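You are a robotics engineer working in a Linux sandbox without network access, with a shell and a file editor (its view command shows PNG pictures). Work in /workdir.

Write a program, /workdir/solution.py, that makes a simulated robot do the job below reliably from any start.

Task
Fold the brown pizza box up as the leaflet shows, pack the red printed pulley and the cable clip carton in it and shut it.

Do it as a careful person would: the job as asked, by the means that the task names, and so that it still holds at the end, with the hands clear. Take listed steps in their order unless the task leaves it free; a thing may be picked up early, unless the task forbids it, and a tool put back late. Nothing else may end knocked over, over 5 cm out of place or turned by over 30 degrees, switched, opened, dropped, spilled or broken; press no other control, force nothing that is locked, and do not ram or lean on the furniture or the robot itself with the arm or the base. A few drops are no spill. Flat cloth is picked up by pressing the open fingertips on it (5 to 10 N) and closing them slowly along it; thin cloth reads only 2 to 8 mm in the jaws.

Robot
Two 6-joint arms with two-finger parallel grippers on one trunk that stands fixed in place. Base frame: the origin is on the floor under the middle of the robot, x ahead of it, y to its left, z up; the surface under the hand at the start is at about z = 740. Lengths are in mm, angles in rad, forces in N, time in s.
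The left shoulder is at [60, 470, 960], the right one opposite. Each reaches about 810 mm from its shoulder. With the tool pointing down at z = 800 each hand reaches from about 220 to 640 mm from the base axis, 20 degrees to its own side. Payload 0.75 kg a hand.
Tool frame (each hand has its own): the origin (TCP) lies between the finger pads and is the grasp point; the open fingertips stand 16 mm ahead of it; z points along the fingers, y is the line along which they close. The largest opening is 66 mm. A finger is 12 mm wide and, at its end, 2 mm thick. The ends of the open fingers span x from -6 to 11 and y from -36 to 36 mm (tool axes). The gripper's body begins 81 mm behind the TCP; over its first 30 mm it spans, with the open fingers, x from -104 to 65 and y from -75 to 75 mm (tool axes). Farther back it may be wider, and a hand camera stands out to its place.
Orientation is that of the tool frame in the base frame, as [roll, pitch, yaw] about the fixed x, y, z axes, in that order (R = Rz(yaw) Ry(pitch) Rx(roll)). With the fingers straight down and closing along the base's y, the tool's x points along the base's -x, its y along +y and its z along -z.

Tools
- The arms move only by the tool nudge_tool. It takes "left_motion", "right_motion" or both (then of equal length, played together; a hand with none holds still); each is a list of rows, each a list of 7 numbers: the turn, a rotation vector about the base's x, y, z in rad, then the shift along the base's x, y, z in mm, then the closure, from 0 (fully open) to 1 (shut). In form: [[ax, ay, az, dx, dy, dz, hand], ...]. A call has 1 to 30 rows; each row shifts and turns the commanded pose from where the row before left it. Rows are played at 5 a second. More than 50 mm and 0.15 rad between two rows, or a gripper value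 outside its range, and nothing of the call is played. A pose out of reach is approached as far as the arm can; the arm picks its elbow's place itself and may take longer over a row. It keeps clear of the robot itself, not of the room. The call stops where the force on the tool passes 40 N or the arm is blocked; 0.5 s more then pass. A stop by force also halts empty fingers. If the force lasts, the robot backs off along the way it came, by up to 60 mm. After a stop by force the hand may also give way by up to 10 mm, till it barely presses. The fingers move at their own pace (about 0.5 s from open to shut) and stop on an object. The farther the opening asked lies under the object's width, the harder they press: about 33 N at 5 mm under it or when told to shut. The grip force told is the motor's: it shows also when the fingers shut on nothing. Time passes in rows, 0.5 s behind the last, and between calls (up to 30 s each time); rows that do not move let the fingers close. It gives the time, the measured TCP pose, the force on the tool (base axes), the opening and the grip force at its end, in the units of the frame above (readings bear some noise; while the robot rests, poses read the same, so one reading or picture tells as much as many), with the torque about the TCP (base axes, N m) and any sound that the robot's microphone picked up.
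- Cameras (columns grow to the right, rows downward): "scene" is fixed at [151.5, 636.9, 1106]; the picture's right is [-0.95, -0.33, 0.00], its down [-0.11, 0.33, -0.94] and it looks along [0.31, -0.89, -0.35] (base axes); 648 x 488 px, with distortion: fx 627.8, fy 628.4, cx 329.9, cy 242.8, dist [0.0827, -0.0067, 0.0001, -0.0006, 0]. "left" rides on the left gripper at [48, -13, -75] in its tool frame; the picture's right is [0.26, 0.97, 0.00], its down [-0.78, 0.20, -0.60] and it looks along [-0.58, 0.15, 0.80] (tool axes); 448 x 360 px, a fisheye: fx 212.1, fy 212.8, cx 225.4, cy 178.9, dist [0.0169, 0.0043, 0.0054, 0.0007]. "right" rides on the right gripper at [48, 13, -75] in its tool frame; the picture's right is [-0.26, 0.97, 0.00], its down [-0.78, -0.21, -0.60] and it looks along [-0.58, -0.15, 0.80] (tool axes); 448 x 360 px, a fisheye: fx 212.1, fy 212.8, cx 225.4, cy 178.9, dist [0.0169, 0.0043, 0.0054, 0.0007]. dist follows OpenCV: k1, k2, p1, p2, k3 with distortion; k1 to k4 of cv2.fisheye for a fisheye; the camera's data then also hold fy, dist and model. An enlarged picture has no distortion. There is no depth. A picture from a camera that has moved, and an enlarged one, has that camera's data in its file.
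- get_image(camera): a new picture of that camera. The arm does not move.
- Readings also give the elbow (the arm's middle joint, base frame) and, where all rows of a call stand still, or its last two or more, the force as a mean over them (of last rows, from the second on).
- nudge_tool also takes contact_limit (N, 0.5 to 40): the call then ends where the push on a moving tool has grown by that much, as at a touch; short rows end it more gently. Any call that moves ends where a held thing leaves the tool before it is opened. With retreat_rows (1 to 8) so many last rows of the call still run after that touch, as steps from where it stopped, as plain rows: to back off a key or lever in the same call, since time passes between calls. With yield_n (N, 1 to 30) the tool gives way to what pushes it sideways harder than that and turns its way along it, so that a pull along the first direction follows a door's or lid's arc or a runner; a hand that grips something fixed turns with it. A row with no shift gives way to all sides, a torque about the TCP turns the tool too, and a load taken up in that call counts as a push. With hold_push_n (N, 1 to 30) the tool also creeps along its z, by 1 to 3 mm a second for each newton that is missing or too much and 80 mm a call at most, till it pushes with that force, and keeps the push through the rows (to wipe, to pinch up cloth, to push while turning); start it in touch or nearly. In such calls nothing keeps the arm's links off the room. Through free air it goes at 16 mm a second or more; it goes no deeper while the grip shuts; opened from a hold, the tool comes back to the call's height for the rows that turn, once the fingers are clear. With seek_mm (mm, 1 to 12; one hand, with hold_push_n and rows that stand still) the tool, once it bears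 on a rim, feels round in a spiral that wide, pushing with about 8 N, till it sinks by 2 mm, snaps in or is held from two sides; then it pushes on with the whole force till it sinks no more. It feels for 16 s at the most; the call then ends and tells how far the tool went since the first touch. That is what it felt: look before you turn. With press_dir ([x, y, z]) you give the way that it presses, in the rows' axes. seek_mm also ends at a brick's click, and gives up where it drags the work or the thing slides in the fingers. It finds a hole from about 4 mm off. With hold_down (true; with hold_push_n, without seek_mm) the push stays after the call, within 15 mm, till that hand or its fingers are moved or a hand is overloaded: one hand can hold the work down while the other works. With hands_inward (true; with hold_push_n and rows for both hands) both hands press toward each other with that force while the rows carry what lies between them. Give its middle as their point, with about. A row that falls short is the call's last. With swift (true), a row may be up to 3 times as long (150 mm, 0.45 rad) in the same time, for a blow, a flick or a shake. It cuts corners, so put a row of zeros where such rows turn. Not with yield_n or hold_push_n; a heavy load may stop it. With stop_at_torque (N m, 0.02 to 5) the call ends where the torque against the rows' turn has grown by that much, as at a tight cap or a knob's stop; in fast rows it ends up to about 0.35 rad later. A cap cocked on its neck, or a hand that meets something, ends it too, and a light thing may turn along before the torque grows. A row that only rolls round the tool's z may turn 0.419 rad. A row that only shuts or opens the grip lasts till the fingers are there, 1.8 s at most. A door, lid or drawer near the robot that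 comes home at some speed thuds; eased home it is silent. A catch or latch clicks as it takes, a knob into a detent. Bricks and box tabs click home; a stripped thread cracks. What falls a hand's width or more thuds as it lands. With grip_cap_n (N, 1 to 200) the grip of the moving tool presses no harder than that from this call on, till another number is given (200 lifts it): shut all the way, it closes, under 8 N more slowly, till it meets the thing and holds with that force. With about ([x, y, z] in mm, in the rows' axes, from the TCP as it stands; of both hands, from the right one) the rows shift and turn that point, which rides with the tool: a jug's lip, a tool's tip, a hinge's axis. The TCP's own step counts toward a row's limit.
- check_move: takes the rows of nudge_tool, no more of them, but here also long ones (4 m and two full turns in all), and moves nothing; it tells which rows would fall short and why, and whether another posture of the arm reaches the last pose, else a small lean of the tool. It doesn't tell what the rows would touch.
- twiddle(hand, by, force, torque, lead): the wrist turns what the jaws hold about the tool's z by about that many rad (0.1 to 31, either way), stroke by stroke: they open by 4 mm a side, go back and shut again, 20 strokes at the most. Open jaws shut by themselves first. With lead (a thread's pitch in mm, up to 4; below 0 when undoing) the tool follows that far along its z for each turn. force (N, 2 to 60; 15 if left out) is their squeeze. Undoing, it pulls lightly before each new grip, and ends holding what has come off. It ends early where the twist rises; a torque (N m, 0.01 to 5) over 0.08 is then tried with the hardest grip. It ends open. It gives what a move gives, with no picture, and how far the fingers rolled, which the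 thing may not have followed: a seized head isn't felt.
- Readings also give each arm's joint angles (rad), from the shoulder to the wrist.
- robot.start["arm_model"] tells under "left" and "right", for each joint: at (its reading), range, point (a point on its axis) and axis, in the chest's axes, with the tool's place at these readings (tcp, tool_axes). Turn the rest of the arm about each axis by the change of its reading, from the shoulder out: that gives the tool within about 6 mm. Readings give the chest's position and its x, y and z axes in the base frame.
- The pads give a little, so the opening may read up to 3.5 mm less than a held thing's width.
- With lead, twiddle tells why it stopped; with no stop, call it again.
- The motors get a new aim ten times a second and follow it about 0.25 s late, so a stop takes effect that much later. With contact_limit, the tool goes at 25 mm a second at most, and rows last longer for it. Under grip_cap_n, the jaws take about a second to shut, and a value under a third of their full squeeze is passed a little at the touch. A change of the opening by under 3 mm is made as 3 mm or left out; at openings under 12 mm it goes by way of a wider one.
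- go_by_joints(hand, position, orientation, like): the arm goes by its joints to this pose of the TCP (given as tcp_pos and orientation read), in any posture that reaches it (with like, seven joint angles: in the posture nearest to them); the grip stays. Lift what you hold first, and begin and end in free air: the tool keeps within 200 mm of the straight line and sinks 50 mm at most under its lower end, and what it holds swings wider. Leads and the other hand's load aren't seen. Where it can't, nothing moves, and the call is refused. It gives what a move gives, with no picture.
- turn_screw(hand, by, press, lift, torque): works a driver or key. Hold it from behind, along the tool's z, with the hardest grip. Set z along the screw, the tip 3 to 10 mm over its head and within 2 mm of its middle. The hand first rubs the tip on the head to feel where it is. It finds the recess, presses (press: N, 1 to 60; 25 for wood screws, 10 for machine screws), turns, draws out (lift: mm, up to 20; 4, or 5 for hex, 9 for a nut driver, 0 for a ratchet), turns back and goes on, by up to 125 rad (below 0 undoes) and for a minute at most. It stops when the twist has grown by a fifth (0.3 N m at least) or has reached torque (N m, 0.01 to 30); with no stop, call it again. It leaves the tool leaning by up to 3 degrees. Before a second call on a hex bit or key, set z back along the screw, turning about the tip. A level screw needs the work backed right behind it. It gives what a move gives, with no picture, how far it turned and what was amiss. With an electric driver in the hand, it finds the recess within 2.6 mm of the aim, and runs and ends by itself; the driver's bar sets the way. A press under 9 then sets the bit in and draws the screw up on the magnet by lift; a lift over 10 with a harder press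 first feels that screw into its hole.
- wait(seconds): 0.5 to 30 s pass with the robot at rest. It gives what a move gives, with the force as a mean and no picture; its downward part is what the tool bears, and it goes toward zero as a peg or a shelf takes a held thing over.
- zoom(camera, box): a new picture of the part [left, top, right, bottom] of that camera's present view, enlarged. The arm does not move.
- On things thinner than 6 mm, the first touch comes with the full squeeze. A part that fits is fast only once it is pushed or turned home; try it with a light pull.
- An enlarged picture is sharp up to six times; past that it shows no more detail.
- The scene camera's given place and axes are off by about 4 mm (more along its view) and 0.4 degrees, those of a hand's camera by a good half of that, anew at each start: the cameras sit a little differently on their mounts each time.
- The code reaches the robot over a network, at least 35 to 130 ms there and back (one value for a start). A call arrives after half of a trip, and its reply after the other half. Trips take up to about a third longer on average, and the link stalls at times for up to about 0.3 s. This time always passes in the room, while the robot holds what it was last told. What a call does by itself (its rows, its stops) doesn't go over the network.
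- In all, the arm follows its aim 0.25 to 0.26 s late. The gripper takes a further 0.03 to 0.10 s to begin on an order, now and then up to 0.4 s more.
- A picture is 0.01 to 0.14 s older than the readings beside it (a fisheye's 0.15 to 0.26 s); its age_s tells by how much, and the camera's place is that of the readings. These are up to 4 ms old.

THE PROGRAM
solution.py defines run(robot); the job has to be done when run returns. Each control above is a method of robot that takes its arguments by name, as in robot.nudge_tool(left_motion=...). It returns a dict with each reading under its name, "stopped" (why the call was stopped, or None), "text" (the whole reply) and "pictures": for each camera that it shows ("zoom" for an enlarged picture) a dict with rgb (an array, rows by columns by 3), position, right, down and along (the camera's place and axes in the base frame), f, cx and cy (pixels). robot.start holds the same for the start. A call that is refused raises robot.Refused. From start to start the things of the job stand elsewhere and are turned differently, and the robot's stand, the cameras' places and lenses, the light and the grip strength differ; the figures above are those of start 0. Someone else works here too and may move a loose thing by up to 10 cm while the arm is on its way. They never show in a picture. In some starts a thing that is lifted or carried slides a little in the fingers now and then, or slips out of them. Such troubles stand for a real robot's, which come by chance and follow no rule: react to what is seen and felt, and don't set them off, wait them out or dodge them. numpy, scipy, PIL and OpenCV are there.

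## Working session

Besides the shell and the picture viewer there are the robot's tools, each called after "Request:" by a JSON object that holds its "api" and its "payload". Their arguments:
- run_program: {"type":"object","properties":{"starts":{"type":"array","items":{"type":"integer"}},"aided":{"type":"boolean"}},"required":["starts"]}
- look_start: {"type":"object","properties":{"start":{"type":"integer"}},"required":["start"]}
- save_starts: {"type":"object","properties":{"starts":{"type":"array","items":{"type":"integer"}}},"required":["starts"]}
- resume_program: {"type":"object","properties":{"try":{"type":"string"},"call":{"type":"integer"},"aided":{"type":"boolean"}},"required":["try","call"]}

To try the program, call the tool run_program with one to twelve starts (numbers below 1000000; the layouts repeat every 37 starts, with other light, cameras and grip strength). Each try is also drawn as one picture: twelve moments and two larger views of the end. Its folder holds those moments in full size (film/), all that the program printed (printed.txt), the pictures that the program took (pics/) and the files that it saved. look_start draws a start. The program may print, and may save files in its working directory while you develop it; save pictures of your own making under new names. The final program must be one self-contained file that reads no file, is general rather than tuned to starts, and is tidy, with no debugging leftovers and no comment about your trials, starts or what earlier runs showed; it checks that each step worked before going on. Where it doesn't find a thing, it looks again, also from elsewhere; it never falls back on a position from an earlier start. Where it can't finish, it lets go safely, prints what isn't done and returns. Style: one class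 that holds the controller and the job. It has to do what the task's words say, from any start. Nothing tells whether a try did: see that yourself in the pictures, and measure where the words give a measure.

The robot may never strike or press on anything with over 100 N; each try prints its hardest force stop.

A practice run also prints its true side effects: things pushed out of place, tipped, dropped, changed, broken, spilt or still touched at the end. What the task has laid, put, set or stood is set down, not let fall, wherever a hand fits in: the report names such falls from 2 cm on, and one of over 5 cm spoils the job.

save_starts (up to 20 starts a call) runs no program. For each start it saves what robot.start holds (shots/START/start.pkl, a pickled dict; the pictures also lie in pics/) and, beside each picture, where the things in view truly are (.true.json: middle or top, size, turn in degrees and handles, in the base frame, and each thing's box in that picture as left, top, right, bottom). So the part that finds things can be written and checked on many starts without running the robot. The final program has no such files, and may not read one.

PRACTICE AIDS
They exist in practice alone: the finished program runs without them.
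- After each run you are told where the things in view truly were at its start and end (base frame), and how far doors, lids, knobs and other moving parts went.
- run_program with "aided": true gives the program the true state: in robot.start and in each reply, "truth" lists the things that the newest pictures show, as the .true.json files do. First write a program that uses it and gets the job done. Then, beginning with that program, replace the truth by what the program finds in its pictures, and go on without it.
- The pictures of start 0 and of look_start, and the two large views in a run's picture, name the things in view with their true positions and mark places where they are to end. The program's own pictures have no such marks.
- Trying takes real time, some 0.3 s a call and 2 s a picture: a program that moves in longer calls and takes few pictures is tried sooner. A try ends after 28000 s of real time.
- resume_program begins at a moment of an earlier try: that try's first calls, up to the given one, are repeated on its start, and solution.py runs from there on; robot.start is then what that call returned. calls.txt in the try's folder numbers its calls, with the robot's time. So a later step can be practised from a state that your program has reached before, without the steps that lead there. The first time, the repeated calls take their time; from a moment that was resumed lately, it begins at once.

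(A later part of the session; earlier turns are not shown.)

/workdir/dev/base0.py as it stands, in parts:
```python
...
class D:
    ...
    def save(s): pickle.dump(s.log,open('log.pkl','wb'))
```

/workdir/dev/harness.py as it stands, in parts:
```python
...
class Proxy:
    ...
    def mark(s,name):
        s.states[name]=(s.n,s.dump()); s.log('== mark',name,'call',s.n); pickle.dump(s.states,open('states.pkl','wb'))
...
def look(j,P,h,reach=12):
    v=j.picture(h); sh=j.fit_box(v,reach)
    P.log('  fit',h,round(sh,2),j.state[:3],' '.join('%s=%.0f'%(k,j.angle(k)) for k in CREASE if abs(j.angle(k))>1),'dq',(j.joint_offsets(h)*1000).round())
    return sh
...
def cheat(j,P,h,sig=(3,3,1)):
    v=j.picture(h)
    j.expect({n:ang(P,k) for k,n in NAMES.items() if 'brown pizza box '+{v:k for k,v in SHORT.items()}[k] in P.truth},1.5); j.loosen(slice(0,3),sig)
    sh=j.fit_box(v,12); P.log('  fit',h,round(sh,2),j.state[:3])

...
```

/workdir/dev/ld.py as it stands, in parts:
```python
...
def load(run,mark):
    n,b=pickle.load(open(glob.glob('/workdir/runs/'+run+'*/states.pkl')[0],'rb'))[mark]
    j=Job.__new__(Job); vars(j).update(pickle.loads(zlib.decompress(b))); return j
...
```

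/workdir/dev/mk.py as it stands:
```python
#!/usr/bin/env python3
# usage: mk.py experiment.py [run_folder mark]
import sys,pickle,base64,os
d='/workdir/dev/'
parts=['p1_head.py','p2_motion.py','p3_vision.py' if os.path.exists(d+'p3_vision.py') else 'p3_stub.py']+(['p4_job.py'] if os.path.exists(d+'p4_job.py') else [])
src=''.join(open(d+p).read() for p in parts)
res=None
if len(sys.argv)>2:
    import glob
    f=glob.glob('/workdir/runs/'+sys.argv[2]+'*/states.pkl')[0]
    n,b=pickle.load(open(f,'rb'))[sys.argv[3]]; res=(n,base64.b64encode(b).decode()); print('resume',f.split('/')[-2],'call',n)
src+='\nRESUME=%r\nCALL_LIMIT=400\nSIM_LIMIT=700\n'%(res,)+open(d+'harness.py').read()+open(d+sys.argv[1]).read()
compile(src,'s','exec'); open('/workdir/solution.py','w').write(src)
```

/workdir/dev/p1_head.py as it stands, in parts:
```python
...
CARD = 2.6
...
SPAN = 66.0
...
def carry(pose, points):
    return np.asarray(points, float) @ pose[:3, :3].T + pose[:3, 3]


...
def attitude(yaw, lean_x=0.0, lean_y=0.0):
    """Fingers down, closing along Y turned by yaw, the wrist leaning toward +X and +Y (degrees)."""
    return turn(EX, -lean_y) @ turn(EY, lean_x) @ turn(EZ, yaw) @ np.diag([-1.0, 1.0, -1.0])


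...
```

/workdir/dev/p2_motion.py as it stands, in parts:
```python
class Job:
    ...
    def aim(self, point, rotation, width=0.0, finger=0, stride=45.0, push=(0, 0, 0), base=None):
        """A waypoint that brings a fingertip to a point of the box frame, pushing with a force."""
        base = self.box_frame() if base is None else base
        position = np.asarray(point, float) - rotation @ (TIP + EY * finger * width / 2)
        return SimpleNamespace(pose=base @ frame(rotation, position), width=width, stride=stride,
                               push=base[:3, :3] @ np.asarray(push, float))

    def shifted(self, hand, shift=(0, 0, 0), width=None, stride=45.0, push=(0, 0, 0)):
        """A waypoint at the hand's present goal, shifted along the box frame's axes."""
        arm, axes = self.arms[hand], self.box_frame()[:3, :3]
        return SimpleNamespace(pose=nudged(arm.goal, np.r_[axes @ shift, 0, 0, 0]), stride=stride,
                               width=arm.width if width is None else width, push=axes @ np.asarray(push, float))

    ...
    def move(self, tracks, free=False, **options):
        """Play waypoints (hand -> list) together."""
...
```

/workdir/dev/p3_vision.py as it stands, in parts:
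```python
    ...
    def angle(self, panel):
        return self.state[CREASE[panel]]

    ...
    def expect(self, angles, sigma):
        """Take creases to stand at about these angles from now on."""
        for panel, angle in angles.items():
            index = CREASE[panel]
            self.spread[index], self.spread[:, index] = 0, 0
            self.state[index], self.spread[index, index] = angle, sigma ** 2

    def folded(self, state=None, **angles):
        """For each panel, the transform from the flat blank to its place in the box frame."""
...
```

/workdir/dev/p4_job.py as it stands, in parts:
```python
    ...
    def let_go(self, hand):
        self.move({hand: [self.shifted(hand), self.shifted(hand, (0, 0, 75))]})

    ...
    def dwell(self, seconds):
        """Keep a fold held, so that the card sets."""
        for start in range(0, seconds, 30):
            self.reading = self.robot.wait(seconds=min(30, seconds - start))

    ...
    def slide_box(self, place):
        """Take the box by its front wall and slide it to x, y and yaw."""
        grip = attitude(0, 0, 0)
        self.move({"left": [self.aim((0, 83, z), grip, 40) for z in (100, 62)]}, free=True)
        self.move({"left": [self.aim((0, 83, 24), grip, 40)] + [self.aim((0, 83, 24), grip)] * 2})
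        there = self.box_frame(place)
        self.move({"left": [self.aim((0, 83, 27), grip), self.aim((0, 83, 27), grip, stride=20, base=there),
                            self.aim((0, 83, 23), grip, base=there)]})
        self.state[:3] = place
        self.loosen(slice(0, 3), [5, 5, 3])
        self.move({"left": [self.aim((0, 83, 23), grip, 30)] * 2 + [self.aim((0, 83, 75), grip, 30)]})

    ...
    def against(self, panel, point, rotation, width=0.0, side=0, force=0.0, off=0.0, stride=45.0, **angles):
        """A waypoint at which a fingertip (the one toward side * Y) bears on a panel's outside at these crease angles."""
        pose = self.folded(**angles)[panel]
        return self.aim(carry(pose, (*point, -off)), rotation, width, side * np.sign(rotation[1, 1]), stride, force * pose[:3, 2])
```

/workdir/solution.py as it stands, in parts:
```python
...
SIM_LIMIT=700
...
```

```bash
cd /workdir; ./lj 047
```

```text
047_start10
#230 432s L tip[5.4 23 116.6] lag[4.9 -1.9 6.7] F[4.3 -2.5 -1.3] w0 R tip[32.9 -246.8 123.5] lag[0 3.2 3.5] F[-4.8 -2.4 0.2] w66 b[366 146] 3 nBE=77.6 fBE=78.9 FL=52.2
#231 434s L tip[-1.4 27.3 14.7] lag[-1.5 2.2 0.8] F[0.8 -0.2 2.8] w0 b[366 146] 3 nBE=77.6 fBE=78.9 FL=52.2
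#232 434s L tip[-0.6 25.8 4.6] lag[-0.7 0.8 1.9] F[-6.3 5.9 14] w0 b[368 144] 3 nBE=77.6 fBE=78.9 FL=52.2
#233 436s L tip[-0.6 25.8 4.6] lag[-0 0 0.] F[0.3 -0.7 9.7] w0 b[368 144] 3 nBE=77.6 fBE=78.9 FL=52.2
#234 437s L tip[-0.6 25.8 4.6] lag[-0 0 0.] F[-0.3 -2.5 23.1] w0 b[368 144] 3 nBE=77.6 fBE=78.9 FL=52.2
#235 439s L tip[-0.4 25.8 4.5] lag[0.1 -0 -0.1] F[0.5 2 25.4] w0 b[368 144] 3 nBE=77.6 fBE=78.9 FL=52.2
#236 pic right b[368 144] 3 nBE=77.6 fBE=78.9 FL=52.2
 fit right 0.96 [377.5 144.2 3.3]
#237 441s R tip[-28.8 -113.8 23.2] lag[-3.5 0.9 -1.3] F[-3.9 -3.5 2.2] w48 b[368 144] 3 nBE=77.6 fBE=78.9
#238 444s R tip[-36.7 -49.4 10.7] lag[0.3 -1.6 -1.9] F[-4.3 -5.8 1.1] w30 b[368 144] 3 nBE=157.0 fBE=78.9
#239 453s L tip[-1.8 24.9 4.5] lag[0.1 -0.1 -0.1] F[-2 3 26.8] w0 R tip[-36.4 -47.7 10.7] lag[0.6 0.1 -1.9] F[-2.2 -3.4 2] w30 b[368 144] 3 nBE=157.5 fBE=78.9
#240 454s R tip[-21.2 -90.7 66.7] lag[0.6 -2 -5.7] F[4.1 3.5 -3.2] w30 b[368 144] 3 nBE=93.8 fBE=78.9
#241 456s R tip[28.5 -117.5 24.2] lag[3.7 -3.5 -1] F[-4.5 -3.9 1.7] w48 b[368 144] 3 nBE=93.7 fBE=78.9
#242 459s R tip[34.7 -47.3 12.6] lag[-2.7 0.2 -0.6] F[-7.5 -6.8 2.1] w30 b[368 144] 3 nBE=93.7 fBE=155.3
#243 468s L tip[-1.8 24.7 4.5] lag[0.1 -0.3 -0] F[-0.8 3 27.1] w0 R tip[35.2 -47 12.6] lag[-2.2 0.6 -0.6] F[-4.4 -3.8 1.3] w30 b[368 144] 3 nBE=93.7 fBE=156.5
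#244 469s R tip[20.4 -87.7 66] lag[-1.4 1.1 -7.3] F[4.4 6 -2.3] w30 b[368 144] 3 nBE=93.7 fBE=93.3
#245 473s R tip[3 -320.2 67.7] lag[2.7 1.2 4.1] F[1.2 -0.1 1.9] w66 b[368 144] 3 nBE=93.7 fBE=93.1 FL=52.1
== mark ears call 245
#246 pic right b[368 144] 3 nBE=93.7 fBE=93.1 FL=52.1
 fit right 0.78 [378.5 144.3 3.4]
#247 474s R tip[-0.6 -287.1 33.2] lag[-0.8 1.6 1.5] F[-2.5 -1.9 2.1] w66 b[368 144] 3 nBE=93.7 fBE=93.1 FL=52.1
== mark scoop call 247
#248 476s R tip[0.3 -263.8 104.4] lag[0.1 1.6 -2.4] F[-0.6 -4.8 -2.4] w66 b[368 144] 3 nBE=93.7 fBE=93.1 LID=14.7 FL=53.9
#249 pic right b[368 144] 3 nBE=93.7 fBE=93.1 LID=14.7 FL=53.9
#250 477s R tip[-3.7 -190.8 196.7] lag[-3.7 5 -3] F[-2.7 -4.1 -0.4] w66 b[368 144] 3 nBE=93.7 fBE=93.1 BW=29.7 LID=29.5 FL=53.2
#251 pic right b[368 144] 3 nBE=93.7 fBE=93.1 BW=29.7 LID=29.6 FL=53.2
#252 479s R tip[-1.5 -258.3 49.8] lag[-1.5 0.6 -1.1] F[-3.9 -0.4 2.4] w66 b[368 144] 3 nBE=93.7 fBE=93.1 LID=8.4 FL=52.3
#253 pic right b[368 144] 3 nBE=93.7 fBE=93.1 LID=8.4 FL=52.3
#254 481s R tip[-0.2 -204.5 157.6] lag[-0.3 0.2 -3.9] F[0.6 0.3 -3.3] w66 b[368 144] 3 nBE=93.7 fBE=93.1 BW=26.6 LID=22.9 FL=52.2
#255 pic right b[368 144] 3 nBE=93.7 fBE=93.1 BW=26.6 LID=22.8 FL=52.2
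#256 482s R tip[-4.5 -49.7 217.6] lag[-4.4 4.2 -4.4] F[-4.6 -5.1 0] w66 b[368 144] 3 nBE=93.7 fBE=93.1 BW=76.2 LID=27.3 FL=52.1
#257 pic right b[368 144] 3 nBE=93.7 fBE=93.1 BW=76.4 LID=27.2 FL=52.1
#258 484s R tip[-7 7 195.9] lag[-7.1 3.3 -7.8] F[-5.2 -6.5 0.1] w66 b[368 144] 3 nBE=93.7 fBE=93.1 BW=90.6 LID=33.3 FL=52.1
#259 pic right b[368 144] 3 nBE=93.7 fBE=93.1 BW=90.6 LID=33.5 FL=52.1
#260 492s L tip[-2.9 24.5 4.5] lag[0.1 -0.5 -0.1] F[0.3 1.6 27] w0 R tip[-7 7.7 195] lag[-7.1 4 -8.7] F[-3.6 -4.9 0.9] w66 b[368 144] 3 nBE=93.7 fBE=93.1 BW=90.6 LID=33.8 FL=52.1
== mark backup call 260
#261 495s R tip[4.1 -256.8 212.8] lag[4 -1.5 -1.2] F[5.1 2.4 -1.1] w66 b[368 144] 3 nBE=93.7 fBE=93.1 BW=43.1 LID=15.1 FL=49.3
#262 496s L tip[-1.6 24.9 82.1] lag[1.3 0.1 2.5] F[-0.3 0.1 -2.4] w0 b[368 144] 3 nBE=93.7 fBE=93.1 BW=43.1 LID=15.1 FL=49.3
#263 pic right b[368 144] 3 nBE=93.7 fBE=93.1 BW=43.1 LID=15.1 FL=49.3
 fit right 0.98 [377.1 142.8 3.4]
#264 pic left b[368 144] 3 nBE=93.7 fBE=93.1 BW=43.1 LID=15.1 FL=49.3
 fit left 0.93 [374.3 140.6 3.8]
== mark back call 264
08:40:02
```

```bash
cd /workdir/dev; cat >> p4_job.py <<'E'

    def raise_back(self):
        """Lift the lid by its flap, pulling it taut so that the back wall's crease gives, then push the wall upright."""
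        def on_flap(back, lid, flap, width=0.0, pull=0.0, depth=26):
            poses = self.folded(back=back, lid=lid, flap=flap)
            return self.aim(carry(poses["flap"], (0, -339 + depth, CARD / 2)), attitude(0, 0, back + lid + flap - 90), width,
                            push=poses["lid"][:3, :3] @ (0, -pull, 0.25 * pull))

        flap = self.angle("flap") + 5
        self.move({"right": [on_flap(0, 0, flap, 30, depth=depth) for depth in (-40, -8)]}, free=True)
        self.move({"right": [on_flap(0, 0, flap, 30), on_flap(0, 0, flap), on_flap(0, 0, flap)]})
        lifts = np.arange(2, 52, 4)
        self.move({"right": [on_flap(lift - lid, lid, flap - lift / 3, pull=pull) for lift, lid, pull
                             in zip(lifts, np.interp(lifts, [0, 25, 50], [0, 10, 5]), np.interp(lifts, [0, 14, 38, 50], [0, 9, 9, 3]))]})
        self.move({"right": [on_flap(35, 3, flap - 10), on_flap(20, 2, flap - 5)] + [on_flap(20, 2, flap - 5, 50)] * 2})

        def under(back, lid, force=0.0, reach=145, off=0.0):
            return self.against("lid", (0, -135.7 - reach), attitude(0, 0, -45 - back / 9), SPAN, -1, force, off, back=back, lid=lid)

        self.move({"right": [under(15, 2, reach=185, off=5), under(15, 2, reach=165, off=15), under(15, 2, off=15)]})
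        self.move({"right": [under(back, 8, 2) for back in range(15, 91, 15)] + [under(90, lid, 3) for lid in (16, 24, 32)]})
        self.dwell(8)
        self.move({"right": [under(back, lid) for back, lid in ((90, 15), (75, 12), (60, 12), (45, 8), (38, 5))]
                   + [under(38, 5, reach=215)]})
        self.expect({"back": 45, "lid": 13}, 5)
E
cat > e25.py <<'E'
CALL_LIMIT=200; SIM_LIMIT=460
def experiment(j,P):
    j.move({'right':[j.aim((0,-340,100),attitude(0,0,-33),30)]},free=True)
    cheat(j,P,'right')
    j.raise_back()
    j.let_go('left')
    look(j,P,'right'); look(j,P,'left')
    P.mark('back')
E
./mk.py e25.py 047 ears
```

```text
resume 047_start10 call 245
```

Request:
{"api": "resume_program", "payload": {"try": "047_start10", "call": 245, "aided": true}}

```text
start 10: the program ran to its end; ended at 500 s after 13 calls; force stops 0; side effects: none; picture: runs/048_start10/film.png
truly, at the start (base frame, mm): brown pizza box middle [323.0, -103.0, 741.0], turned 148.0 degrees; red printed pulley middle [548.0, 37.0, 748.0], turned 163.0 degrees; brown pizza box inside top [322.0, -105.0, 743.0], turned 148.0 degrees; cable clip carton middle [538.0, -215.0, 748.0], turned -80.0 degrees; brown pizza box right front ear middle [292.0, 48.0, 741.0], turned to -0.0 degrees (shut 90.0, open 0.0); brown pizza box inner wall middle [411.0, 38.0, 741.0], turned to -0.0 degrees (shut 90.0, open 0.0); brown pizza box wall top middle [396.0, 15.0, 741.0], turned to -0.0 degrees (shut 90.0, open 0.0); brown pizza box front wall middle [381.0, -9.0, 741.0], turned to -0.0 degrees (shut 90.0, open 0.0); brown pizza box left back ear middle [354.0, -253.0, 741.0], turned to 0.0 degrees (shut 90.0, open 0.0); brown pizza box left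 side middle [413.0, -159.0, 741.0], turned to -0.0 degrees (shut 90.0, open 0.0); brown pizza box back wall middle [264.0, -198.0, 741.0], turned to -0.0 degrees (shut 90.0, open 0.0); brown pizza box right side middle [233.0, -47.0, 741.0], turned to 0.0 degrees (shut 90.0, open 0.0); brown pizza box left front ear middle [472.0, -64.0, 741.0], turned to -0.0 degrees (shut 90.0, open 0.0); brown pizza box left lid wing middle [288.0, -341.0, 741.0], turned to 0.0 degrees (shut 90.0, open 0.0); brown pizza box lid middle [208.0, -288.0, 741.0], turned to -0.0 degrees (shut 90.0, open 0.0); red scrap tray middle [455.0, 295.0, 754.0], turned -90.0 degrees
truly, at the end (base frame, mm): brown pizza box middle [369.0, 143.0, 741.0], turned -176.0 degrees; red printed pulley middle [548.0, 37.0, 748.0], turned 163.0 degrees; brown pizza box inside top [369.0, 142.0, 743.0], turned -176.0 degrees; cable clip carton middle [538.0, -215.0, 748.0], turned -80.0 degrees; brown pizza box wall top middle [363.0, 227.0, 791.0], turned to 83.1 degrees (shut 90.0, open 0.0); brown pizza box inner wall middle [363.0, 223.0, 767.0], turned to 96.0 degrees (shut 90.0, open 0.0); brown pizza box front wall middle [363.0, 230.0, 766.0], turned to 89.4 degrees (shut 90.0, open 0.0); brown pizza box left front ear middle [415.0, 230.0, 767.0], turned to 89.6 degrees (shut 90.0, open 0.0); brown pizza box right front ear middle [310.0, 223.0, 767.0], turned to 89.6 degrees (shut 90.0, open 0.0); brown pizza box left side middle [451.0, 149.0, 766.0], turned to 88.8 degrees (shut 90.0, open 0.0); brown pizza box right side middle [287.0, 137.0, 766.0], turned to 88.9 degrees (shut 90.0, open 0.0); brown pizza box left back ear middle [429.0, 66.0, 767.0], turned to 93.1 degrees (shut 90.0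, open 0.0); brown pizza box right back ear middle [321.0, 58.0, 766.0], turned to 93.7 degrees (shut 90.0, open 0.0); red scrap tray middle [455.0, 295.0, 754.0], turned -90.0 degrees; brown pizza box back wall middle [377.0, 33.0, 745.0], turned to 7.1 degrees (shut 90.0, open 0.0); brown pizza box lid flap middle [392.0, -165.0, 775.0], turned to 51.6 degrees (shut 90.0, open 0.0)
truly, parts that move: brown pizza box right front ear turns from 90 (shut) to 0 (open) degrees: -0 at the start, -0 to 89.6 on the way, 89.6 at the end; brown pizza box inner wall turns from 90 (shut) to 0 (open) degrees: -0 at the start, -0 to 96 on the way, 96 at the end; brown pizza box wall top turns from 90 (shut) to 0 (open) degrees: -0 at the start, -0 to 83.1 on the way, 83.1 at the end; brown pizza box front wall turns from 90 (shut) to 0 (open) degrees: -0 at the start, -0 to 89.4 on the way, 89.4 at the end; brown pizza box left back ear turns from 90 (shut) to 0 (open) degrees: 0 at the start, 0 to 156.5 on the way, 93.1 at the end; brown pizza box left side turns from 90 (shut) to 0 (open) degrees: -0 at the start, -0 to 88.8 on the way, 88.8 at the end; brown pizza box back wall turns from 90 (shut) to 0 (open) degrees: -0 at the start, -0 to 41.8 on the way, 7.1 at the end; brown pizza box right side turns from 90 (shut) to 0 (open) degrees: 0 at the start, 0 to 89 on the way, 88.9 at the end
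```

```bash
cd /workdir; ./lj 048
```

```text
048_start10
#246 474s R tip[0 -337.1 101.7] lag[-0.1 2.6 1.5] F[0 0.5 -3.5] w30 b[368 144] 3 nBE=93.7 fBE=93.1 FL=52.1
#247 pic right b[368 144] 3 nBE=93.7 fBE=93.1 FL=52.1
 fit right 0.88 [377.2 143.2 3.6]
#248 475s R tip[-2 -325.9 42.4] lag[-2 -1.2 0.4] F[-3.2 -0.4 2.2] w30 b[368 144] 3 nBE=93.7 fBE=93.1 FL=52.1
#249 477s R tip[-1.3 -304.7 12] lag[-1.4 1.6 -1.4] F[-4.5 -2.7 1.9] w2 b[368 144] 3 nBE=93.7 fBE=93.1 FL=57.4
#250 480s R tip[1.6 -226.6 173.7] lag[1.3 -0.5 -1.4] F[-6.4 -4.4 -3.8] w2 b[369 143] 4 nBE=93.7 fBE=93.1 BW=41.8 LID=9.8 FL=39.6
#251 482s R tip[4.2 -288.8 91.3] lag[4 -0.9 -1.5] F[4.7 3 -2.2] w50 b[369 143] 4 nBE=93.7 fBE=93.1 BW=13.5 FL=51.1
#252 484s R tip[-1.3 -251.8 64] lag[-1.2 3 -0.8] F[-3.1 -0.5 1.9] w66 b[369 143] 4 nBE=93.7 fBE=93.1 LID=-3.3 FL=51.7
#253 487s R tip[-7.5 12.6 189.7] lag[-7.4 4.7 -11.3] F[-5.8 -6.4 -0.4] w66 b[369 143] 4 nBE=93.7 fBE=93.1 BW=7.0 LID=-3.3
#254 496s L tip[-0.9 24.8 4.5] lag[0.5 -1.1 -0.1] F[2.1 -0.2 24.4] w0 R tip[-6.6 13.4 190.1] lag[-6.6 5.4 -10.8] F[-4.9 -4.9 -0.8] w66 b[369 143] 4 nBE=93.7 fBE=93.1 BW=7.0 LID=-3.3
#255 499s R tip[4 -260.3 202.7] lag[3.8 1.5 0.5] F[4.1 2.8 -1.2] w66 b[369 143] 4 nBE=93.7 fBE=93.1 BW=7.0 FL=51.6
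#256 500s L tip[0.5 27 79.9] lag[2 1.1 0.3] F[0 0.6 -2.7] w0 b[369 143] 4 nBE=93.7 fBE=93.1 BW=7.1 FL=51.6
#257 pic right b[369 143] 4 nBE=93.7 fBE=93.1 BW=7.1 FL=51.6
 fit right 0.4 [377.2 143.2 3.6] front=89 rim=83 inner=96 back=45 lid=13 flap=52 near wall=89 near front ear=90 near back ear=94 near wing=103 far wall=89 far front ear=90 far back ear=93 far wing=104
#258 pic left b[369 143] 4 nBE=93.7 fBE=93.1 BW=7.1 FL=51.6
 fit left 0.4 [377.2 143.2 3.6] front=89 rim=83 inner=96 back=45 lid=13 flap=52 near wall=89 near front ear=90 near back ear=94 near wing=103 far wall=89 far front ear=90 far back ear=93 far wing=104 
== mark back call 258
08:42:36
```

```bash
cd /workdir/dev; python3 - <<'E'
s=open('p4_job.py').read()
a=s.index('        self.move({"right": [on_flap(35, 3, flap - 10)')
s=s[:a]+'''
        def under(back, lid, force=0.0, width=56):
            lean = np.interp(back + lid, [50, 70, 120], [-10, -42, -55])
            return self.against("flap", (0, -314), attitude(0, 0, lean), width, -1, force, back=back, lid=lid, flap=flap + 2 * force)

        self.move({"right": [under(44, 6, width=12), under(47, 6, 1, 25), under(50, 6, 2, 40)]
                   + [under(back, 8, 2) for back in range(54, 91, 12)] + [under(90, lid, 4) for lid in (16, 24, 32)]})
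        self.dwell(8)
        self.move({"right": [under(back, lid) for back, lid in ((90, 20), (80, 15), (68, 15), (56, 15), (48, 13))]})
        self.move({"right": [self.shifted("right", (0, -60, 30))]})
        self.expect({"back": 45, "lid": 13}, 5)
'''
open('p4_job.py','w').write(s)
E
./mk.py e25.py 047 ears
```

```text
resume 047_start10 call 245
```

Request:
{"api": "resume_program", "payload": {"try": "047_start10", "call": 245, "aided": true}}

```text
start 10: the program ran to its end; ended at 496 s after 12 calls; force stops 0; side effects: none; picture: runs/049_start10/film.png
truly, at the start (base frame, mm): brown pizza box middle [323.0, -103.0, 741.0], turned 148.0 degrees; red printed pulley middle [548.0, 37.0, 748.0], turned 163.0 degrees; brown pizza box inside top [322.0, -105.0, 743.0], turned 148.0 degrees; cable clip carton middle [538.0, -215.0, 748.0], turned -80.0 degrees; brown pizza box right front ear middle [292.0, 48.0, 741.0], turned to -0.0 degrees (shut 90.0, open 0.0); brown pizza box inner wall middle [411.0, 38.0, 741.0], turned to -0.0 degrees (shut 90.0, open 0.0); brown pizza box wall top middle [396.0, 15.0, 741.0], turned to -0.0 degrees (shut 90.0, open 0.0); brown pizza box front wall middle [381.0, -9.0, 741.0], turned to -0.0 degrees (shut 90.0, open 0.0); brown pizza box left back ear middle [354.0, -253.0, 741.0], turned to 0.0 degrees (shut 90.0, open 0.0); brown pizza box left side middle [413.0, -159.0, 741.0], turned to -0.0 degrees (shut 90.0, open 0.0); brown pizza box back wall middle [264.0, -198.0, 741.0], turned to -0.0 degrees (shut 90.0, open 0.0); brown pizza box right side middle [233.0, -47.0, 741.0], turned to 0.0 degrees (shut 90.0, open 0.0); brown pizza box left front ear middle [472.0, -64.0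, 741.0], turned to -0.0 degrees (shut 90.0, open 0.0); brown pizza box left lid wing middle [288.0, -341.0, 741.0], turned to 0.0 degrees (shut 90.0, open 0.0); brown pizza box lid middle [208.0, -288.0, 741.0], turned to -0.0 degrees (shut 90.0, open 0.0); red scrap tray middle [455.0, 295.0, 754.0], turned -90.0 degrees
truly, at the end (base frame, mm): brown pizza box middle [370.0, 145.0, 741.0], turned -175.0 degrees; red printed pulley middle [548.0, 37.0, 748.0], turned 163.0 degrees; brown pizza box inside top [370.0, 144.0, 743.0], turned -175.0 degrees; cable clip carton middle [538.0, -215.0, 748.0], turned -80.0 degrees; brown pizza box wall top middle [363.0, 228.0, 791.0], turned to 83.1 degrees (shut 90.0, open 0.0); brown pizza box inner wall middle [364.0, 225.0, 767.0], turned to 96.0 degrees (shut 90.0, open 0.0); brown pizza box front wall middle [363.0, 232.0, 766.0], turned to 89.4 degrees (shut 90.0, open 0.0); brown pizza box left front ear middle [416.0, 233.0, 767.0], turned to 89.6 degrees (shut 90.0, open 0.0); brown pizza box right front ear middle [311.0, 224.0, 767.0], turned to 89.6 degrees (shut 90.0, open 0.0); brown pizza box left side middle [452.0, 152.0, 766.0], turned to 88.8 degrees (shut 90.0, open 0.0); brown pizza box right side middle [289.0, 138.0, 766.0], turned to 88.9 degrees (shut 90.0, open 0.0); brown pizza box left back ear middle [432.0, 68.0, 767.0], turned to 93.1 degrees (shut 90.0, open 0.0); brown pizza box right back ear middle [323.0, 59.0, 766.0], turned to 93.7 degrees (shut 90.0, open 0.0); red scrap tray middle [455.0, 295.0, 754.0], turned -90.0 degrees; brown pizza box back wall middle [380.0, 34.0, 743.0], turned to 2.6 degrees (shut 90.0, open 0.0); brown pizza box lid flap middle [396.0, -161.0, 783.0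], turned to 52.2 degrees (shut 90.0, open 0.0)
truly, parts that move: brown pizza box right front ear turns from 90 (shut) to 0 (open) degrees: -0 at the start, -0 to 89.6 on the way, 89.6 at the end; brown pizza box inner wall turns from 90 (shut) to 0 (open) degrees: -0 at the start, -0 to 96 on the way, 96 at the end; brown pizza box wall top turns from 90 (shut) to 0 (open) degrees: -0 at the start, -0 to 83.1 on the way, 83.1 at the end; brown pizza box front wall turns from 90 (shut) to 0 (open) degrees: -0 at the start, -0 to 89.4 on the way, 89.4 at the end; brown pizza box left back ear turns from 90 (shut) to 0 (open) degrees: 0 at the start, 0 to 93.1 on the way, 93.1 at the end; brown pizza box left side turns from 90 (shut) to 0 (open) degrees: -0 at the start, -0 to 88.8 on the way, 88.8 at the end; brown pizza box back wall turns from 90 (shut) to 0 (open) degrees: -0 at the start, -0 to 2.6 on the way, 2.6 at the end; brown pizza box right side turns from 90 (shut) to 0 (open) degrees: 0 at the start, 0 to 89 on the way, 88.9 at the end
```

```bash
cd /workdir; ./lj 049; ls runs/049_start10/pics | tail -5; ls shots/3
```

```text
049_start10
#246 474s R tip[0.1 -336.9 101.6] lag[0 2.8 1.5] F[0.2 0.4 -3.4] w30 b[368 144] 3 nBE=93.7 fBE=93.1 FL=52.1
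#247 pic right b[368 144] 3 nBE=93.7 fBE=93.1 FL=52.1
 fit right 0.84 [375.8 142.3 3.7]
#248 475s R tip[-2.3 -325.4 42.5] lag[-2.3 -0.6 0.6] F[-3.2 -0.3 2.2] w30 b[368 144] 3 nBE=93.7 fBE=93.1 FL=52.1
#249 476s R tip[11.3 -313.4 28.8] lag[10.8 -7.3 15.4] F[-15.5 -17.6 30] w2 b[370 146] 5 nBE=93.7 fBE=93.1 FL=55.5
#250 480s R tip[7.5 -233.9 176.5] lag[7.2 -7.8 1.3] F[-5.1 -7.1 0.2] w2 b[370 145] 5 nBE=93.7 fBE=93.1 LID=29.1 FL=42.1
#251 483s R tip[0.8 28.3 191.4] lag[0.7 -2.6 -19.2] F[-5.5 -8.2 0.4] w56 b[370 145] 5 nBE=93.7 fBE=93.1 BW=2.6 LID=5.2
#252 491s L tip[1.8 27.7 4.4] lag[1.7 1 -0.1] F[1.1 2.8 27.3] w0 R tip[1.7 29.4 191.6] lag[1.6 -1.6 -19] F[-3.3 -5.1 1.3] w56 b[370 145] 5 nBE=93.7 fBE=93.1 BW=2.6 LID=5.2
#253 494s R tip[2.2 -167.6 204.2] lag[2.1 0 -3.1] F[-2.8 -2.7 -0.4] w56 b[370 145] 5 nBE=93.7 fBE=93.1 BW=2.6
#254 495s R tip[5.2 -227.6 235.2] lag[5 -0 -2.2] F[5.6 3.4 0.5] w56 b[370 145] 5 nBE=93.7 fBE=93.1 BW=2.6 FL=52.2
#255 496s L tip[1.2 26.4 82.1] lag[1.1 -0.3 2.5] F[0.2 0.8 -2.7] w0 b[370 145] 5 nBE=93.7 fBE=93.1 BW=2.6 FL=52.2
#256 pic right b[370 145] 5 nBE=93.7 fBE=93.1 BW=2.6 FL=52.2
 fit right 0.45 [375.8 142.3 3.7] front=89 rim=83 inner=96 back=45 lid=13 flap=52 near wall=89 near front ear=90 near back ear=94 near wing=103 far wall=90 far front ear=90 far back ear=93 far wing=10
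#257 pic left b[370 145] 5 nBE=93.7 fBE=93.1 BW=2.6 FL=52.2
 fit left 0.45 [375.8 142.3 3.7] front=89 rim=83 inner=96 back=45 lid=13 flap=52 near wall=89 near front ear=90 near back ear=94 near wing=103 far wall=90 far front ear=90 far back ear=93 far wing=103
== mark back call 257
08:44:22
296_right.png
306_right.json
306_right.png
307_left.json
307_left.png
pics
start.pkl
```

```bash
cd /workdir/dev; python3 - <<'E'
s=open('p4_job.py').read()
s=s.replace('''        self.move({"right": [on_flap(0, 0, flap, 30), on_flap(0, 0, flap), on_flap(0, 0, flap)]})''','''        self.move({"right": [on_flap(0, 0, flap, 30)] * 3 + [on_flap(0, 0, flap)] * 2})''')
s=s.replace('''[self.aim((0, 83, 24), grip, 40)] + [''','''[self.aim((0, 83, 24), grip, 40)] * 3 + [''')
open('p4_job.py','w').write(s)
E
./mk.py e25.py 047 ears
```

```text
resume 047_start10 call 245
```

Request:
{"api": "resume_program", "payload": {"try": "047_start10", "call": 245, "aided": true}}

```text
start 10: the program ran to its end; ended at 497 s after 12 calls; force stops 0; side effects: none; picture: runs/050_start10/film.png
truly, at the start (base frame, mm): brown pizza box middle [323.0, -103.0, 741.0], turned 148.0 degrees; red printed pulley middle [548.0, 37.0, 748.0], turned 163.0 degrees; brown pizza box inside top [322.0, -105.0, 743.0], turned 148.0 degrees; cable clip carton middle [538.0, -215.0, 748.0], turned -80.0 degrees; brown pizza box right front ear middle [292.0, 48.0, 741.0], turned to -0.0 degrees (shut 90.0, open 0.0); brown pizza box inner wall middle [411.0, 38.0, 741.0], turned to -0.0 degrees (shut 90.0, open 0.0); brown pizza box wall top middle [396.0, 15.0, 741.0], turned to -0.0 degrees (shut 90.0, open 0.0); brown pizza box front wall middle [381.0, -9.0, 741.0],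 turned to -0.0 degrees (shut 90.0, open 0.0); brown pizza box left back ear middle [354.0, -253.0, 741.0], turned to 0.0 degrees (shut 90.0, open 0.0); brown pizza box left side middle [413.0, -159.0, 741.0], turned to -0.0 degrees (shut 90.0, open 0.0); brown pizza box back wall middle [264.0, -198.0, 741.0], turned to -0.0 degrees (shut 90.0, open 0.0); brown pizza box right side middle [233.0, -47.0, 741.0], turned to 0.0 degrees (shut 90.0, open 0.0); brown pizza box left front ear middle [472.0, -64.0, 741.0], turned to -0.0 degrees (shut 90.0, open 0.0); brown pizza box left lid wing middle [288.0, -341.0, 741.0], turned to 0.0 degrees (shut 90.0, open 0.0); brown pizza box lid middle [208.0, -288.0, 741.0], turned to -0.0 degrees (shut 90.0, open 0.0); red scrap tray middle [455.0, 295.0, 754.0], turned -90.0 degrees
truly, at the end (base frame, mm): brown pizza box middle [369.0, 143.0, 741.0], turned -176.0 degrees; red printed pulley middle [548.0, 37.0, 748.0], turned 163.0 degrees; brown pizza box inside top [369.0, 141.0, 743.0], turned -176.0 degrees; cable clip carton middle [538.0, -215.0, 748.0], turned -80.0 degrees; brown pizza box wall top middle [363.0, 226.0, 791.0], turned to 83.1 degrees (shut 90.0, open 0.0); brown pizza box inner wall middle [363.0, 223.0, 767.0], turned to 96.0 degrees (shut 90.0, open 0.0); brown pizza box front wall middle [363.0, 230.0, 766.0], turned to 89.4 degrees (shut 90.0, open 0.0); brown pizza box lid flap middle [386.0, -93.0, 895.0], turned to 52.5 degrees (shut 90.0, open 0.0); brown pizza box right front ear middle [310.0, 223.0, 767.0], turned to 89.6 degrees (shut 90.0, open 0.0); brown pizza box left side middle [451.0, 149.0, 766.0], turned to 88.8 degrees (shut 90.0, open 0.0); brown pizza box right side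 middle [287.0, 137.0, 766.0], turned to 88.9 degrees (shut 90.0, open 0.0); brown pizza box left back ear middle [429.0, 66.0, 767.0], turned to 93.1 degrees (shut 90.0, open 0.0); brown pizza box right back ear middle [320.0, 58.0, 766.0], turned to 93.7 degrees (shut 90.0, open 0.0); red scrap tray middle [455.0, 295.0, 754.0], turned -90.0 degrees; brown pizza box back wall middle [377.0, 33.0, 747.0], turned to 12.2 degrees (shut 90.0, open 0.0); brown pizza box lid middle [382.0, -44.0, 814.0], turned to 36.9 degrees (shut 90.0, open 0.0)
truly, parts that move: brown pizza box right front ear turns from 90 (shut) to 0 (open) degrees: -0 at the start, -0 to 89.6 on the way, 89.6 at the end; brown pizza box inner wall turns from 90 (shut) to 0 (open) degrees: -0 at the start, -0 to 96 on the way, 96 at the end; brown pizza box wall top turns from 90 (shut) to 0 (open) degrees: -0 at the start, -0 to 83.1 on the way, 83.1 at the end; brown pizza box front wall turns from 90 (shut) to 0 (open) degrees: -0 at the start, -0 to 89.4 on the way, 89.4 at the end; brown pizza box left back ear turns from 90 (shut) to 0 (open) degrees: 0 at the start, 0 to 94.6 on the way, 93.1 at the end; brown pizza box left side turns from 90 (shut) to 0 (open) degrees: -0 at the start, -0 to 88.8 on the way, 88.8 at the end; brown pizza box back wall turns from 90 (shut) to 0 (open) degrees: -0 at the start, -0 to 38.7 on the way, 12.2 at the end; brown pizza box right side turns from 90 (shut) to 0 (open) degrees: 0 at the start, 0 to 89 on the way, 88.9 at the end
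```

```bash
cd /workdir; ./lj 050; ls shots/3/pics; python3 -c "
import json,glob
for s in range(20):
    d={}
    for f in glob.glob('/workdir/shots/%d/pics/*.true.json'%s):
        t=json.load(open(f)); t=t if isinstance(t,list) else t.get('things',t)
        for x in t:
            if 'pulley' in x['name'] or 'carton' in x['name'] or 'tray' in x['name']: d[x['name']]=([round(v) for v in x['centre'][:2]],round(x['yaw']))
    print(s,d)
"
```

```text
050_start10
#246 474s R tip[0.1 -336.9 101.6] lag[0 2.8 1.5] F[0.2 0.4 -3.4] w30 b[368 144] 3 nBE=93.7 fBE=93.1 FL=52.1
#247 pic right b[368 144] 3 nBE=93.7 fBE=93.1 FL=52.1
 fit right 0.84 [375.8 142.3 3.7]
#248 475s R tip[-2.3 -325.4 42.5] lag[-2.3 -0.6 0.6] F[-3.2 -0.3 2.2] w30 b[368 144] 3 nBE=93.7 fBE=93.1 FL=52.1
#249 477s R tip[-0.6 -304.3 14.4] lag[-0.8 2 1.1] F[-4.8 -3.5 6.7] w2 b[368 144] 3 fBE=93.1 FL=56.9
#250 480s R tip[1.4 -226.7 174.6] lag[1.2 -0.7 -0.6] F[-6.2 -4.4 -2.9] w2 b[369 143] 4 fBE=93.1 LID=10.9 FL=40.2
#251 483s R tip[1.4 28.7 193.4] lag[1.2 -2.3 -17.2] F[-5.7 -8.2 1.3] w55 b[369 143] 4 nBE=98.4 fBE=94.6 BW=38.7 LID=77.0 FL=75.2
#252 492s L tip[0.5 25.8 4.3] lag[0.4 -1 -0.2] F[1.9 -0.2 24.6] w0 R tip[2 30 193.9] lag[1.8 -1 -16.7] F[-3 -4.7 1.7] w55 b[369 143] 4 nBE=98.2 fBE=93.6 BW=37.9 LID=77.4 FL=74.7
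#253 494s R tip[1.4 -167.2 204] lag[1.3 0.4 -3.4] F[-4.2 -4.2 -0.5] w55 b[369 143] 4 nBE=93.7 fBE=93.1 BW=12.2 LID=36.9 FL=52.5
#254 495s R tip[5.8 -227.5 235] lag[5.6 0.1 -2.4] F[5.5 4.3 -0.2] w55 b[369 143] 4 nBE=93.7 fBE=93.1 BW=12.2 FL=52.5
#255 497s L tip[1.9 26.8 82.3] lag[1.9 0.1 2.7] F[-0.2 -0.2 -3.1] w0 b[369 143] 4 nBE=93.7 fBE=93.1 BW=12.2 FL=52.5
#256 pic right b[369 143] 4 nBE=93.7 fBE=93.1 BW=12.2 LID=36.9 FL=52.5
 fit right 0.51 [375.2 142.2 3.8] front=89 rim=83 inner=96 back=46 lid=14 flap=52 near wall=91 near front ear=90 near back ear=94 near wing=103 far wall=90 far front ear=90 far back ear=93 far wing=10
#257 pic left b[369 143] 4 nBE=93.7 fBE=93.1 BW=12.2 LID=36.9 FL=52.5
 fit left 0.44 [375.2 142.2 3.8] front=89 rim=83 inner=96 back=46 lid=14 flap=52 near wall=91 near front ear=90 near back ear=94 near wing=103 far wall=90 far front ear=90 far back ear=93 far wing=103
== mark back call 257
08:46:02
000_left.json
000_left.png
000_left.true.json
000_right.json
000_right.png
000_right.true.json
000_scene.json
000_scene.png
000_scene.true.json
0 {'red printed pulley': ([580, 16], 78), 'cable clip carton': ([602, -98], 87), 'red scrap tray': ([455, 345], -90)}
1 {'red printed pulley': ([596, -76], -171), 'cable clip carton': ([587, 59], -170), 'red scrap tray': ([455, 295], -90)}
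2 {'red printed pulley': ([619, -61], 167), 'cable clip carton': ([584, 223], 111), 'red scrap tray': ([505, 395], -90)}
3 {'red printed pulley': ([544, -101], 149), 'cable clip carton': ([568, 125], -11)}
4 {'red printed pulley': ([605, 107], -29), 'cable clip carton': ([595, -26], -9)}
5 {'red printed pulley': ([557, 130], -78), 'cable clip carton': ([542, -112], 17)}
6 {'red printed pulley': ([646, 85], 87), 'cable clip carton': ([628, -110], 156)}
7 {'red printed pulley': ([644, 136], -147), 'cable clip carton': ([635, -68], 69), 'red scrap tray': ([505, 495], -90)}
8 {'red printed pulley': ([575, 106], -80), 'cable clip carton': ([531, -121], 119)}
9 {'red printed pulley': ([570, -9], 13), 'cable clip carton': ([612, -105], 76), 'red scrap tray': ([455, 295], -90)}
10 {'red printed pulley': ([548, 37], 163), 'cable clip carton': ([538, -215], -80), 'red scrap tray': ([455, 295], -90)}
11 {'red printed pulley': ([586, 10], -51), 'cable clip carton': ([575, 118], -126)}
12 {'red printed pulley': ([637, 84], 101), 'cable clip carton': ([573, -159], 92)}
13 {'red printed pulley': ([570, 86], -120), 'cable clip carton': ([559, -170], -4)}
14 {'red printed pulley': ([580, -26], -105), 'cable clip carton': ([594, 150], -119)}
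15 {'red printed pulley': ([573, 210], 4), 'cable clip carton': ([570, -207], -5)}
16 {'red printed pulley': ([574, 167], 20), 'cable clip carton': ([568, -115], 158)}
17 {'red printed pulley': ([581, -8], 87), 'cable clip carton': ([585, 87], -57)}
18 {'red printed pulley': ([565, 172], -165), 'cable clip carton': ([669, -176], 124)}
19 {'red printed pulley': ([573, 145], -168), 'cable clip carton': ([609, 235], -105), 'red scrap tray': ([455, 395], -90)}
```

```bash
cd /workdir/dev; python3 - <<'E'
s=open('p4_job.py').read()
a=s.index('\n        def under(back, lid, force=0.0, width=56)')
s=s[:a]+'''        self.dwell(3)

        def under(back, lid, force=0.0, reach=145):
            return self.against("lid", (0, -135.7 - reach), attitude(0, 0, -45 - back / 9), SPAN, -1, force, back=back, lid=lid)

        self.move({"right": [on_flap(back, 1, flap - back / 3) for back in (36, 26, 16)] + [on_flap(16, 1, flap - 12, SPAN)] * 3
                   + [under(4, 0)]})
        self.move({"right": [under(back, 8, 2) for back in range(6, 91, 12)] + [under(90, lid, 3) for lid in (16, 24, 32)]})
        self.dwell(8)
        self.move({"right": [under(back, lid) for back, lid in ((90, 15), (75, 12), (60, 12), (45, 10))]
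                   + [under(45, 10, reach=175), under(45, 5, reach=225)]})
        self.expect({"back": 45, "lid": 13}, 5)
'''
open('p4_job.py','w').write(s)
E
./mk.py e25.py 047 ears
```

```text
resume 047_start10 call 245
```

Request:
{"api": "resume_program", "payload": {"try": "047_start10", "call": 245, "aided": true}}

```text
start 10: the program ran to its end; ended at 502 s after 13 calls; force stops 0; side effects: none; picture: runs/051_start10/film.png
truly, at the start (base frame, mm): brown pizza box middle [323.0, -103.0, 741.0], turned 148.0 degrees; red printed pulley middle [548.0, 37.0, 748.0], turned 163.0 degrees; brown pizza box inside top [322.0, -105.0, 743.0], turned 148.0 degrees; cable clip carton middle [538.0, -215.0, 748.0], turned -80.0 degrees; brown pizza box right front ear middle [292.0, 48.0, 741.0], turned to -0.0 degrees (shut 90.0, open 0.0); brown pizza box inner wall middle [411.0, 38.0, 741.0], turned to -0.0 degrees (shut 90.0, open 0.0); brown pizza box wall top middle [396.0, 15.0, 741.0], turned to -0.0 degrees (shut 90.0, open 0.0); brown pizza box front wall middle [381.0, -9.0, 741.0], turned to -0.0 degrees (shut 90.0, open 0.0); brown pizza box left back ear middle [354.0, -253.0, 741.0], turned to 0.0 degrees (shut 90.0, open 0.0); brown pizza box left side middle [413.0, -159.0, 741.0], turned to -0.0 degrees (shut 90.0, open 0.0); brown pizza box back wall middle [264.0, -198.0, 741.0], turned to -0.0 degrees (shut 90.0, open 0.0); brown pizza box right side middle [233.0, -47.0, 741.0], turned to 0.0 degrees (shut 90.0, open 0.0); brown pizza box left front ear middle [472.0, -64.0, 741.0], turned to -0.0 degrees (shut 90.0, open 0.0); brown pizza box left lid wing middle [288.0, -341.0, 741.0], turned to 0.0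 degrees (shut 90.0, open 0.0); brown pizza box lid middle [208.0, -288.0, 741.0], turned to -0.0 degrees (shut 90.0, open 0.0); red scrap tray middle [455.0, 295.0, 754.0], turned -90.0 degrees
truly, at the end (base frame, mm): brown pizza box middle [369.0, 143.0, 741.0], turned -176.0 degrees; red printed pulley middle [548.0, 37.0, 748.0], turned 163.0 degrees; brown pizza box inside top [369.0, 142.0, 743.0], turned -176.0 degrees; cable clip carton middle [538.0, -215.0, 748.0], turned -80.0 degrees; brown pizza box wall top middle [363.0, 227.0, 791.0], turned to 83.1 degrees (shut 90.0, open 0.0); brown pizza box lid flap middle [384.0, -51.0, 936.0], turned to 51.2 degrees (shut 90.0, open 0.0); brown pizza box inner wall middle [363.0, 223.0, 767.0], turned to 96.0 degrees (shut 90.0, open 0.0); brown pizza box front wall middle [363.0, 230.0, 766.0], turned to 89.4 degrees (shut 90.0, open 0.0); brown pizza box right front ear middle [310.0, 223.0, 767.0], turned to 89.6 degrees (shut 90.0, open 0.0); brown pizza box left side middle [451.0, 149.0, 766.0], turned to 88.8 degrees (shut 90.0, open 0.0); brown pizza box right side middle [287.0, 137.0, 766.0], turned to 88.9 degrees (shut 90.0, open 0.0); brown pizza box left back ear middle [430.0, 66.0, 767.0], turned to 93.1 degrees (shut 90.0, open 0.0); brown pizza box right back ear middle [321.0, 58.0, 766.0], turned to 93.7 degrees (shut 90.0, open 0.0); brown pizza box back wall middle [377.0, 39.0, 759.0], turned to 43.7 degrees (shut 90.0, open 0.0); brown pizza box lid middle [381.0, -18.0, 846.0], turned to 17.0 degrees (shut 90.0, open 0.0); red scrap tray middle [455.0, 295.0, 754.0], turned -90.0 degrees
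truly, parts that move: brown pizza box right front ear turns from 90 (shut) to 0 (open) degrees: -0 at the start, -0 to 89.6 on the way, 89.6 at the end; brown pizza box inner wall turns from 90 (shut) to 0 (open) degrees: -0 at the start, -0 to 96 on the way, 96 at the end; brown pizza box wall top turns from 90 (shut) to 0 (open) degrees: -0 at the start, -0 to 83.1 on the way, 83.1 at the end; brown pizza box front wall turns from 90 (shut) to 0 (open) degrees: -0 at the start, -0 to 89.4 on the way, 89.4 at the end; brown pizza box left back ear turns from 90 (shut) to 0 (open) degrees: 0 at the start, 0 to 93.1 on the way, 93.1 at the end; brown pizza box left side turns from 90 (shut) to 0 (open) degrees: -0 at the start, -0 to 88.8 on the way, 88.8 at the end; brown pizza box back wall turns from 90 (shut) to 0 (open) degrees: -0 at the start, -0 to 90.6 on the way, 43.7 at the end; brown pizza box right side turns from 90 (shut) to 0 (open) degrees: 0 at the start, 0 to 89 on the way, 88.9 at the end
```

```bash
cd /workdir; ./lj 051; python3 -c "
from PIL import Image
import glob
fs=sorted(glob.glob('runs/051_start10/pics/*.png'))[-2:]+['shots/3/pics/000_left.png','shots/3/pics/000_right.png']
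im=Image.new('RGB',(896,720))
for i,f in enumerate(fs): im.paste(Image.open(f),(448*(i%2),360*(i//2)))
im.save('/tmp/v.png')"
```

```text
051_start10
#246 474s R tip[0.1 -336.9 101.6] lag[0 2.8 1.5] F[0.2 0.4 -3.4] w30 b[368 144] 3 nBE=93.7 fBE=93.1 FL=52.1
#247 pic right b[368 144] 3 nBE=93.7 fBE=93.1 FL=52.1
 fit right 0.84 [375.8 142.3 3.7]
#248 475s R tip[-1.8 -325.9 43] lag[-1.8 -1.1 1] F[-3 -0.4 2.2] w30 b[368 144] 3 nBE=93.7 fBE=93.1 FL=52.1
#249 477s R tip[-1.1 -303.8 13.9] lag[-1.2 2.5 0.6] F[-5.3 -2.3 4.3] w2 b[368 144] 3 fBE=93.1 FL=57.0
#250 480s R tip[1 -226.8 173.7] lag[0.8 -0.8 -1.4] F[-6.2 -4.6 -2.9] w2 b[369 143] 4 fBE=93.1 LID=11.1 FL=40.0
#251 484s L tip[0.7 25.7 4.3] lag[0.6 -1.1 -0.2] F[2.5 -1.5 24.3] w0 R tip[1.3 -225.7 174.3] lag[1.1 0.3 -0.8] F[-5.5 -4.6 -1.9] w2 b[369 143] 4 fBE=93.1 LID=11.1 FL=39.8
#252 486s R tip[1.8 -257.7 36] lag[1.7 -0.5 -1] F[0.3 1.9 1.5] w66 b[369 143] 4 fBE=93.1 LID=-1.0 FL=51.3
#253 489s R tip[-7.1 10.9 191.4] lag[-7.1 2.9 -9.5] F[-5 -7.1 0.3] w66 b[369 143] 4 BW=90.6 LID=35.6 FL=51.3
#254 498s L tip[0.5 25.9 4.3] lag[0.4 -0.9 -0.2] F[2.7 0.1 25.2] w0 R tip[-7.2 12.2 191] lag[-7.2 4.3 -10] F[-4.2 -5 -0.4] w66 b[369 143] 4 BW=90.6 LID=36.1 FL=51.3
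#255 501s R tip[4.1 -244 232.2] lag[3.9 1.7 -0.6] F[4.3 3.1 -0.9] w66 b[369 143] 4 nBE=93.7 fBE=93.1 BW=43.7 FL=51.2
#256 502s L tip[1.6 27 80.2] lag[1.6 0.3 0.7] F[0 0.7 -2.8] w0 b[369 143] 4 nBE=93.7 fBE=93.1 BW=43.7 LID=17.0 FL=51.2
#257 pic right b[369 143] 4 nBE=93.7 fBE=93.1 BW=43.7 LID=17.0 FL=51.2
 fit right 0.85 [379.5 142.7 3.5] front=89 rim=83 inner=96 back=47 lid=13 flap=52 near wall=88 near front ear=90 near back ear=94 near wing=104 far wall=90 far front ear=90 far back ear=93 far wing=10
#258 pic left b[369 143] 4 nBE=93.7 fBE=93.1 BW=43.7 LID=17.0 FL=51.2
 fit left 0.82 [376.3 141.8 4] front=89 rim=83 inner=96 back=47 lid=13 flap=52 near wall=88 near front ear=90 near back ear=94 near wing=104 far wall=90 far front ear=90 far back ear=93 far wing=103 d
== mark back call 258
08:48:10
```

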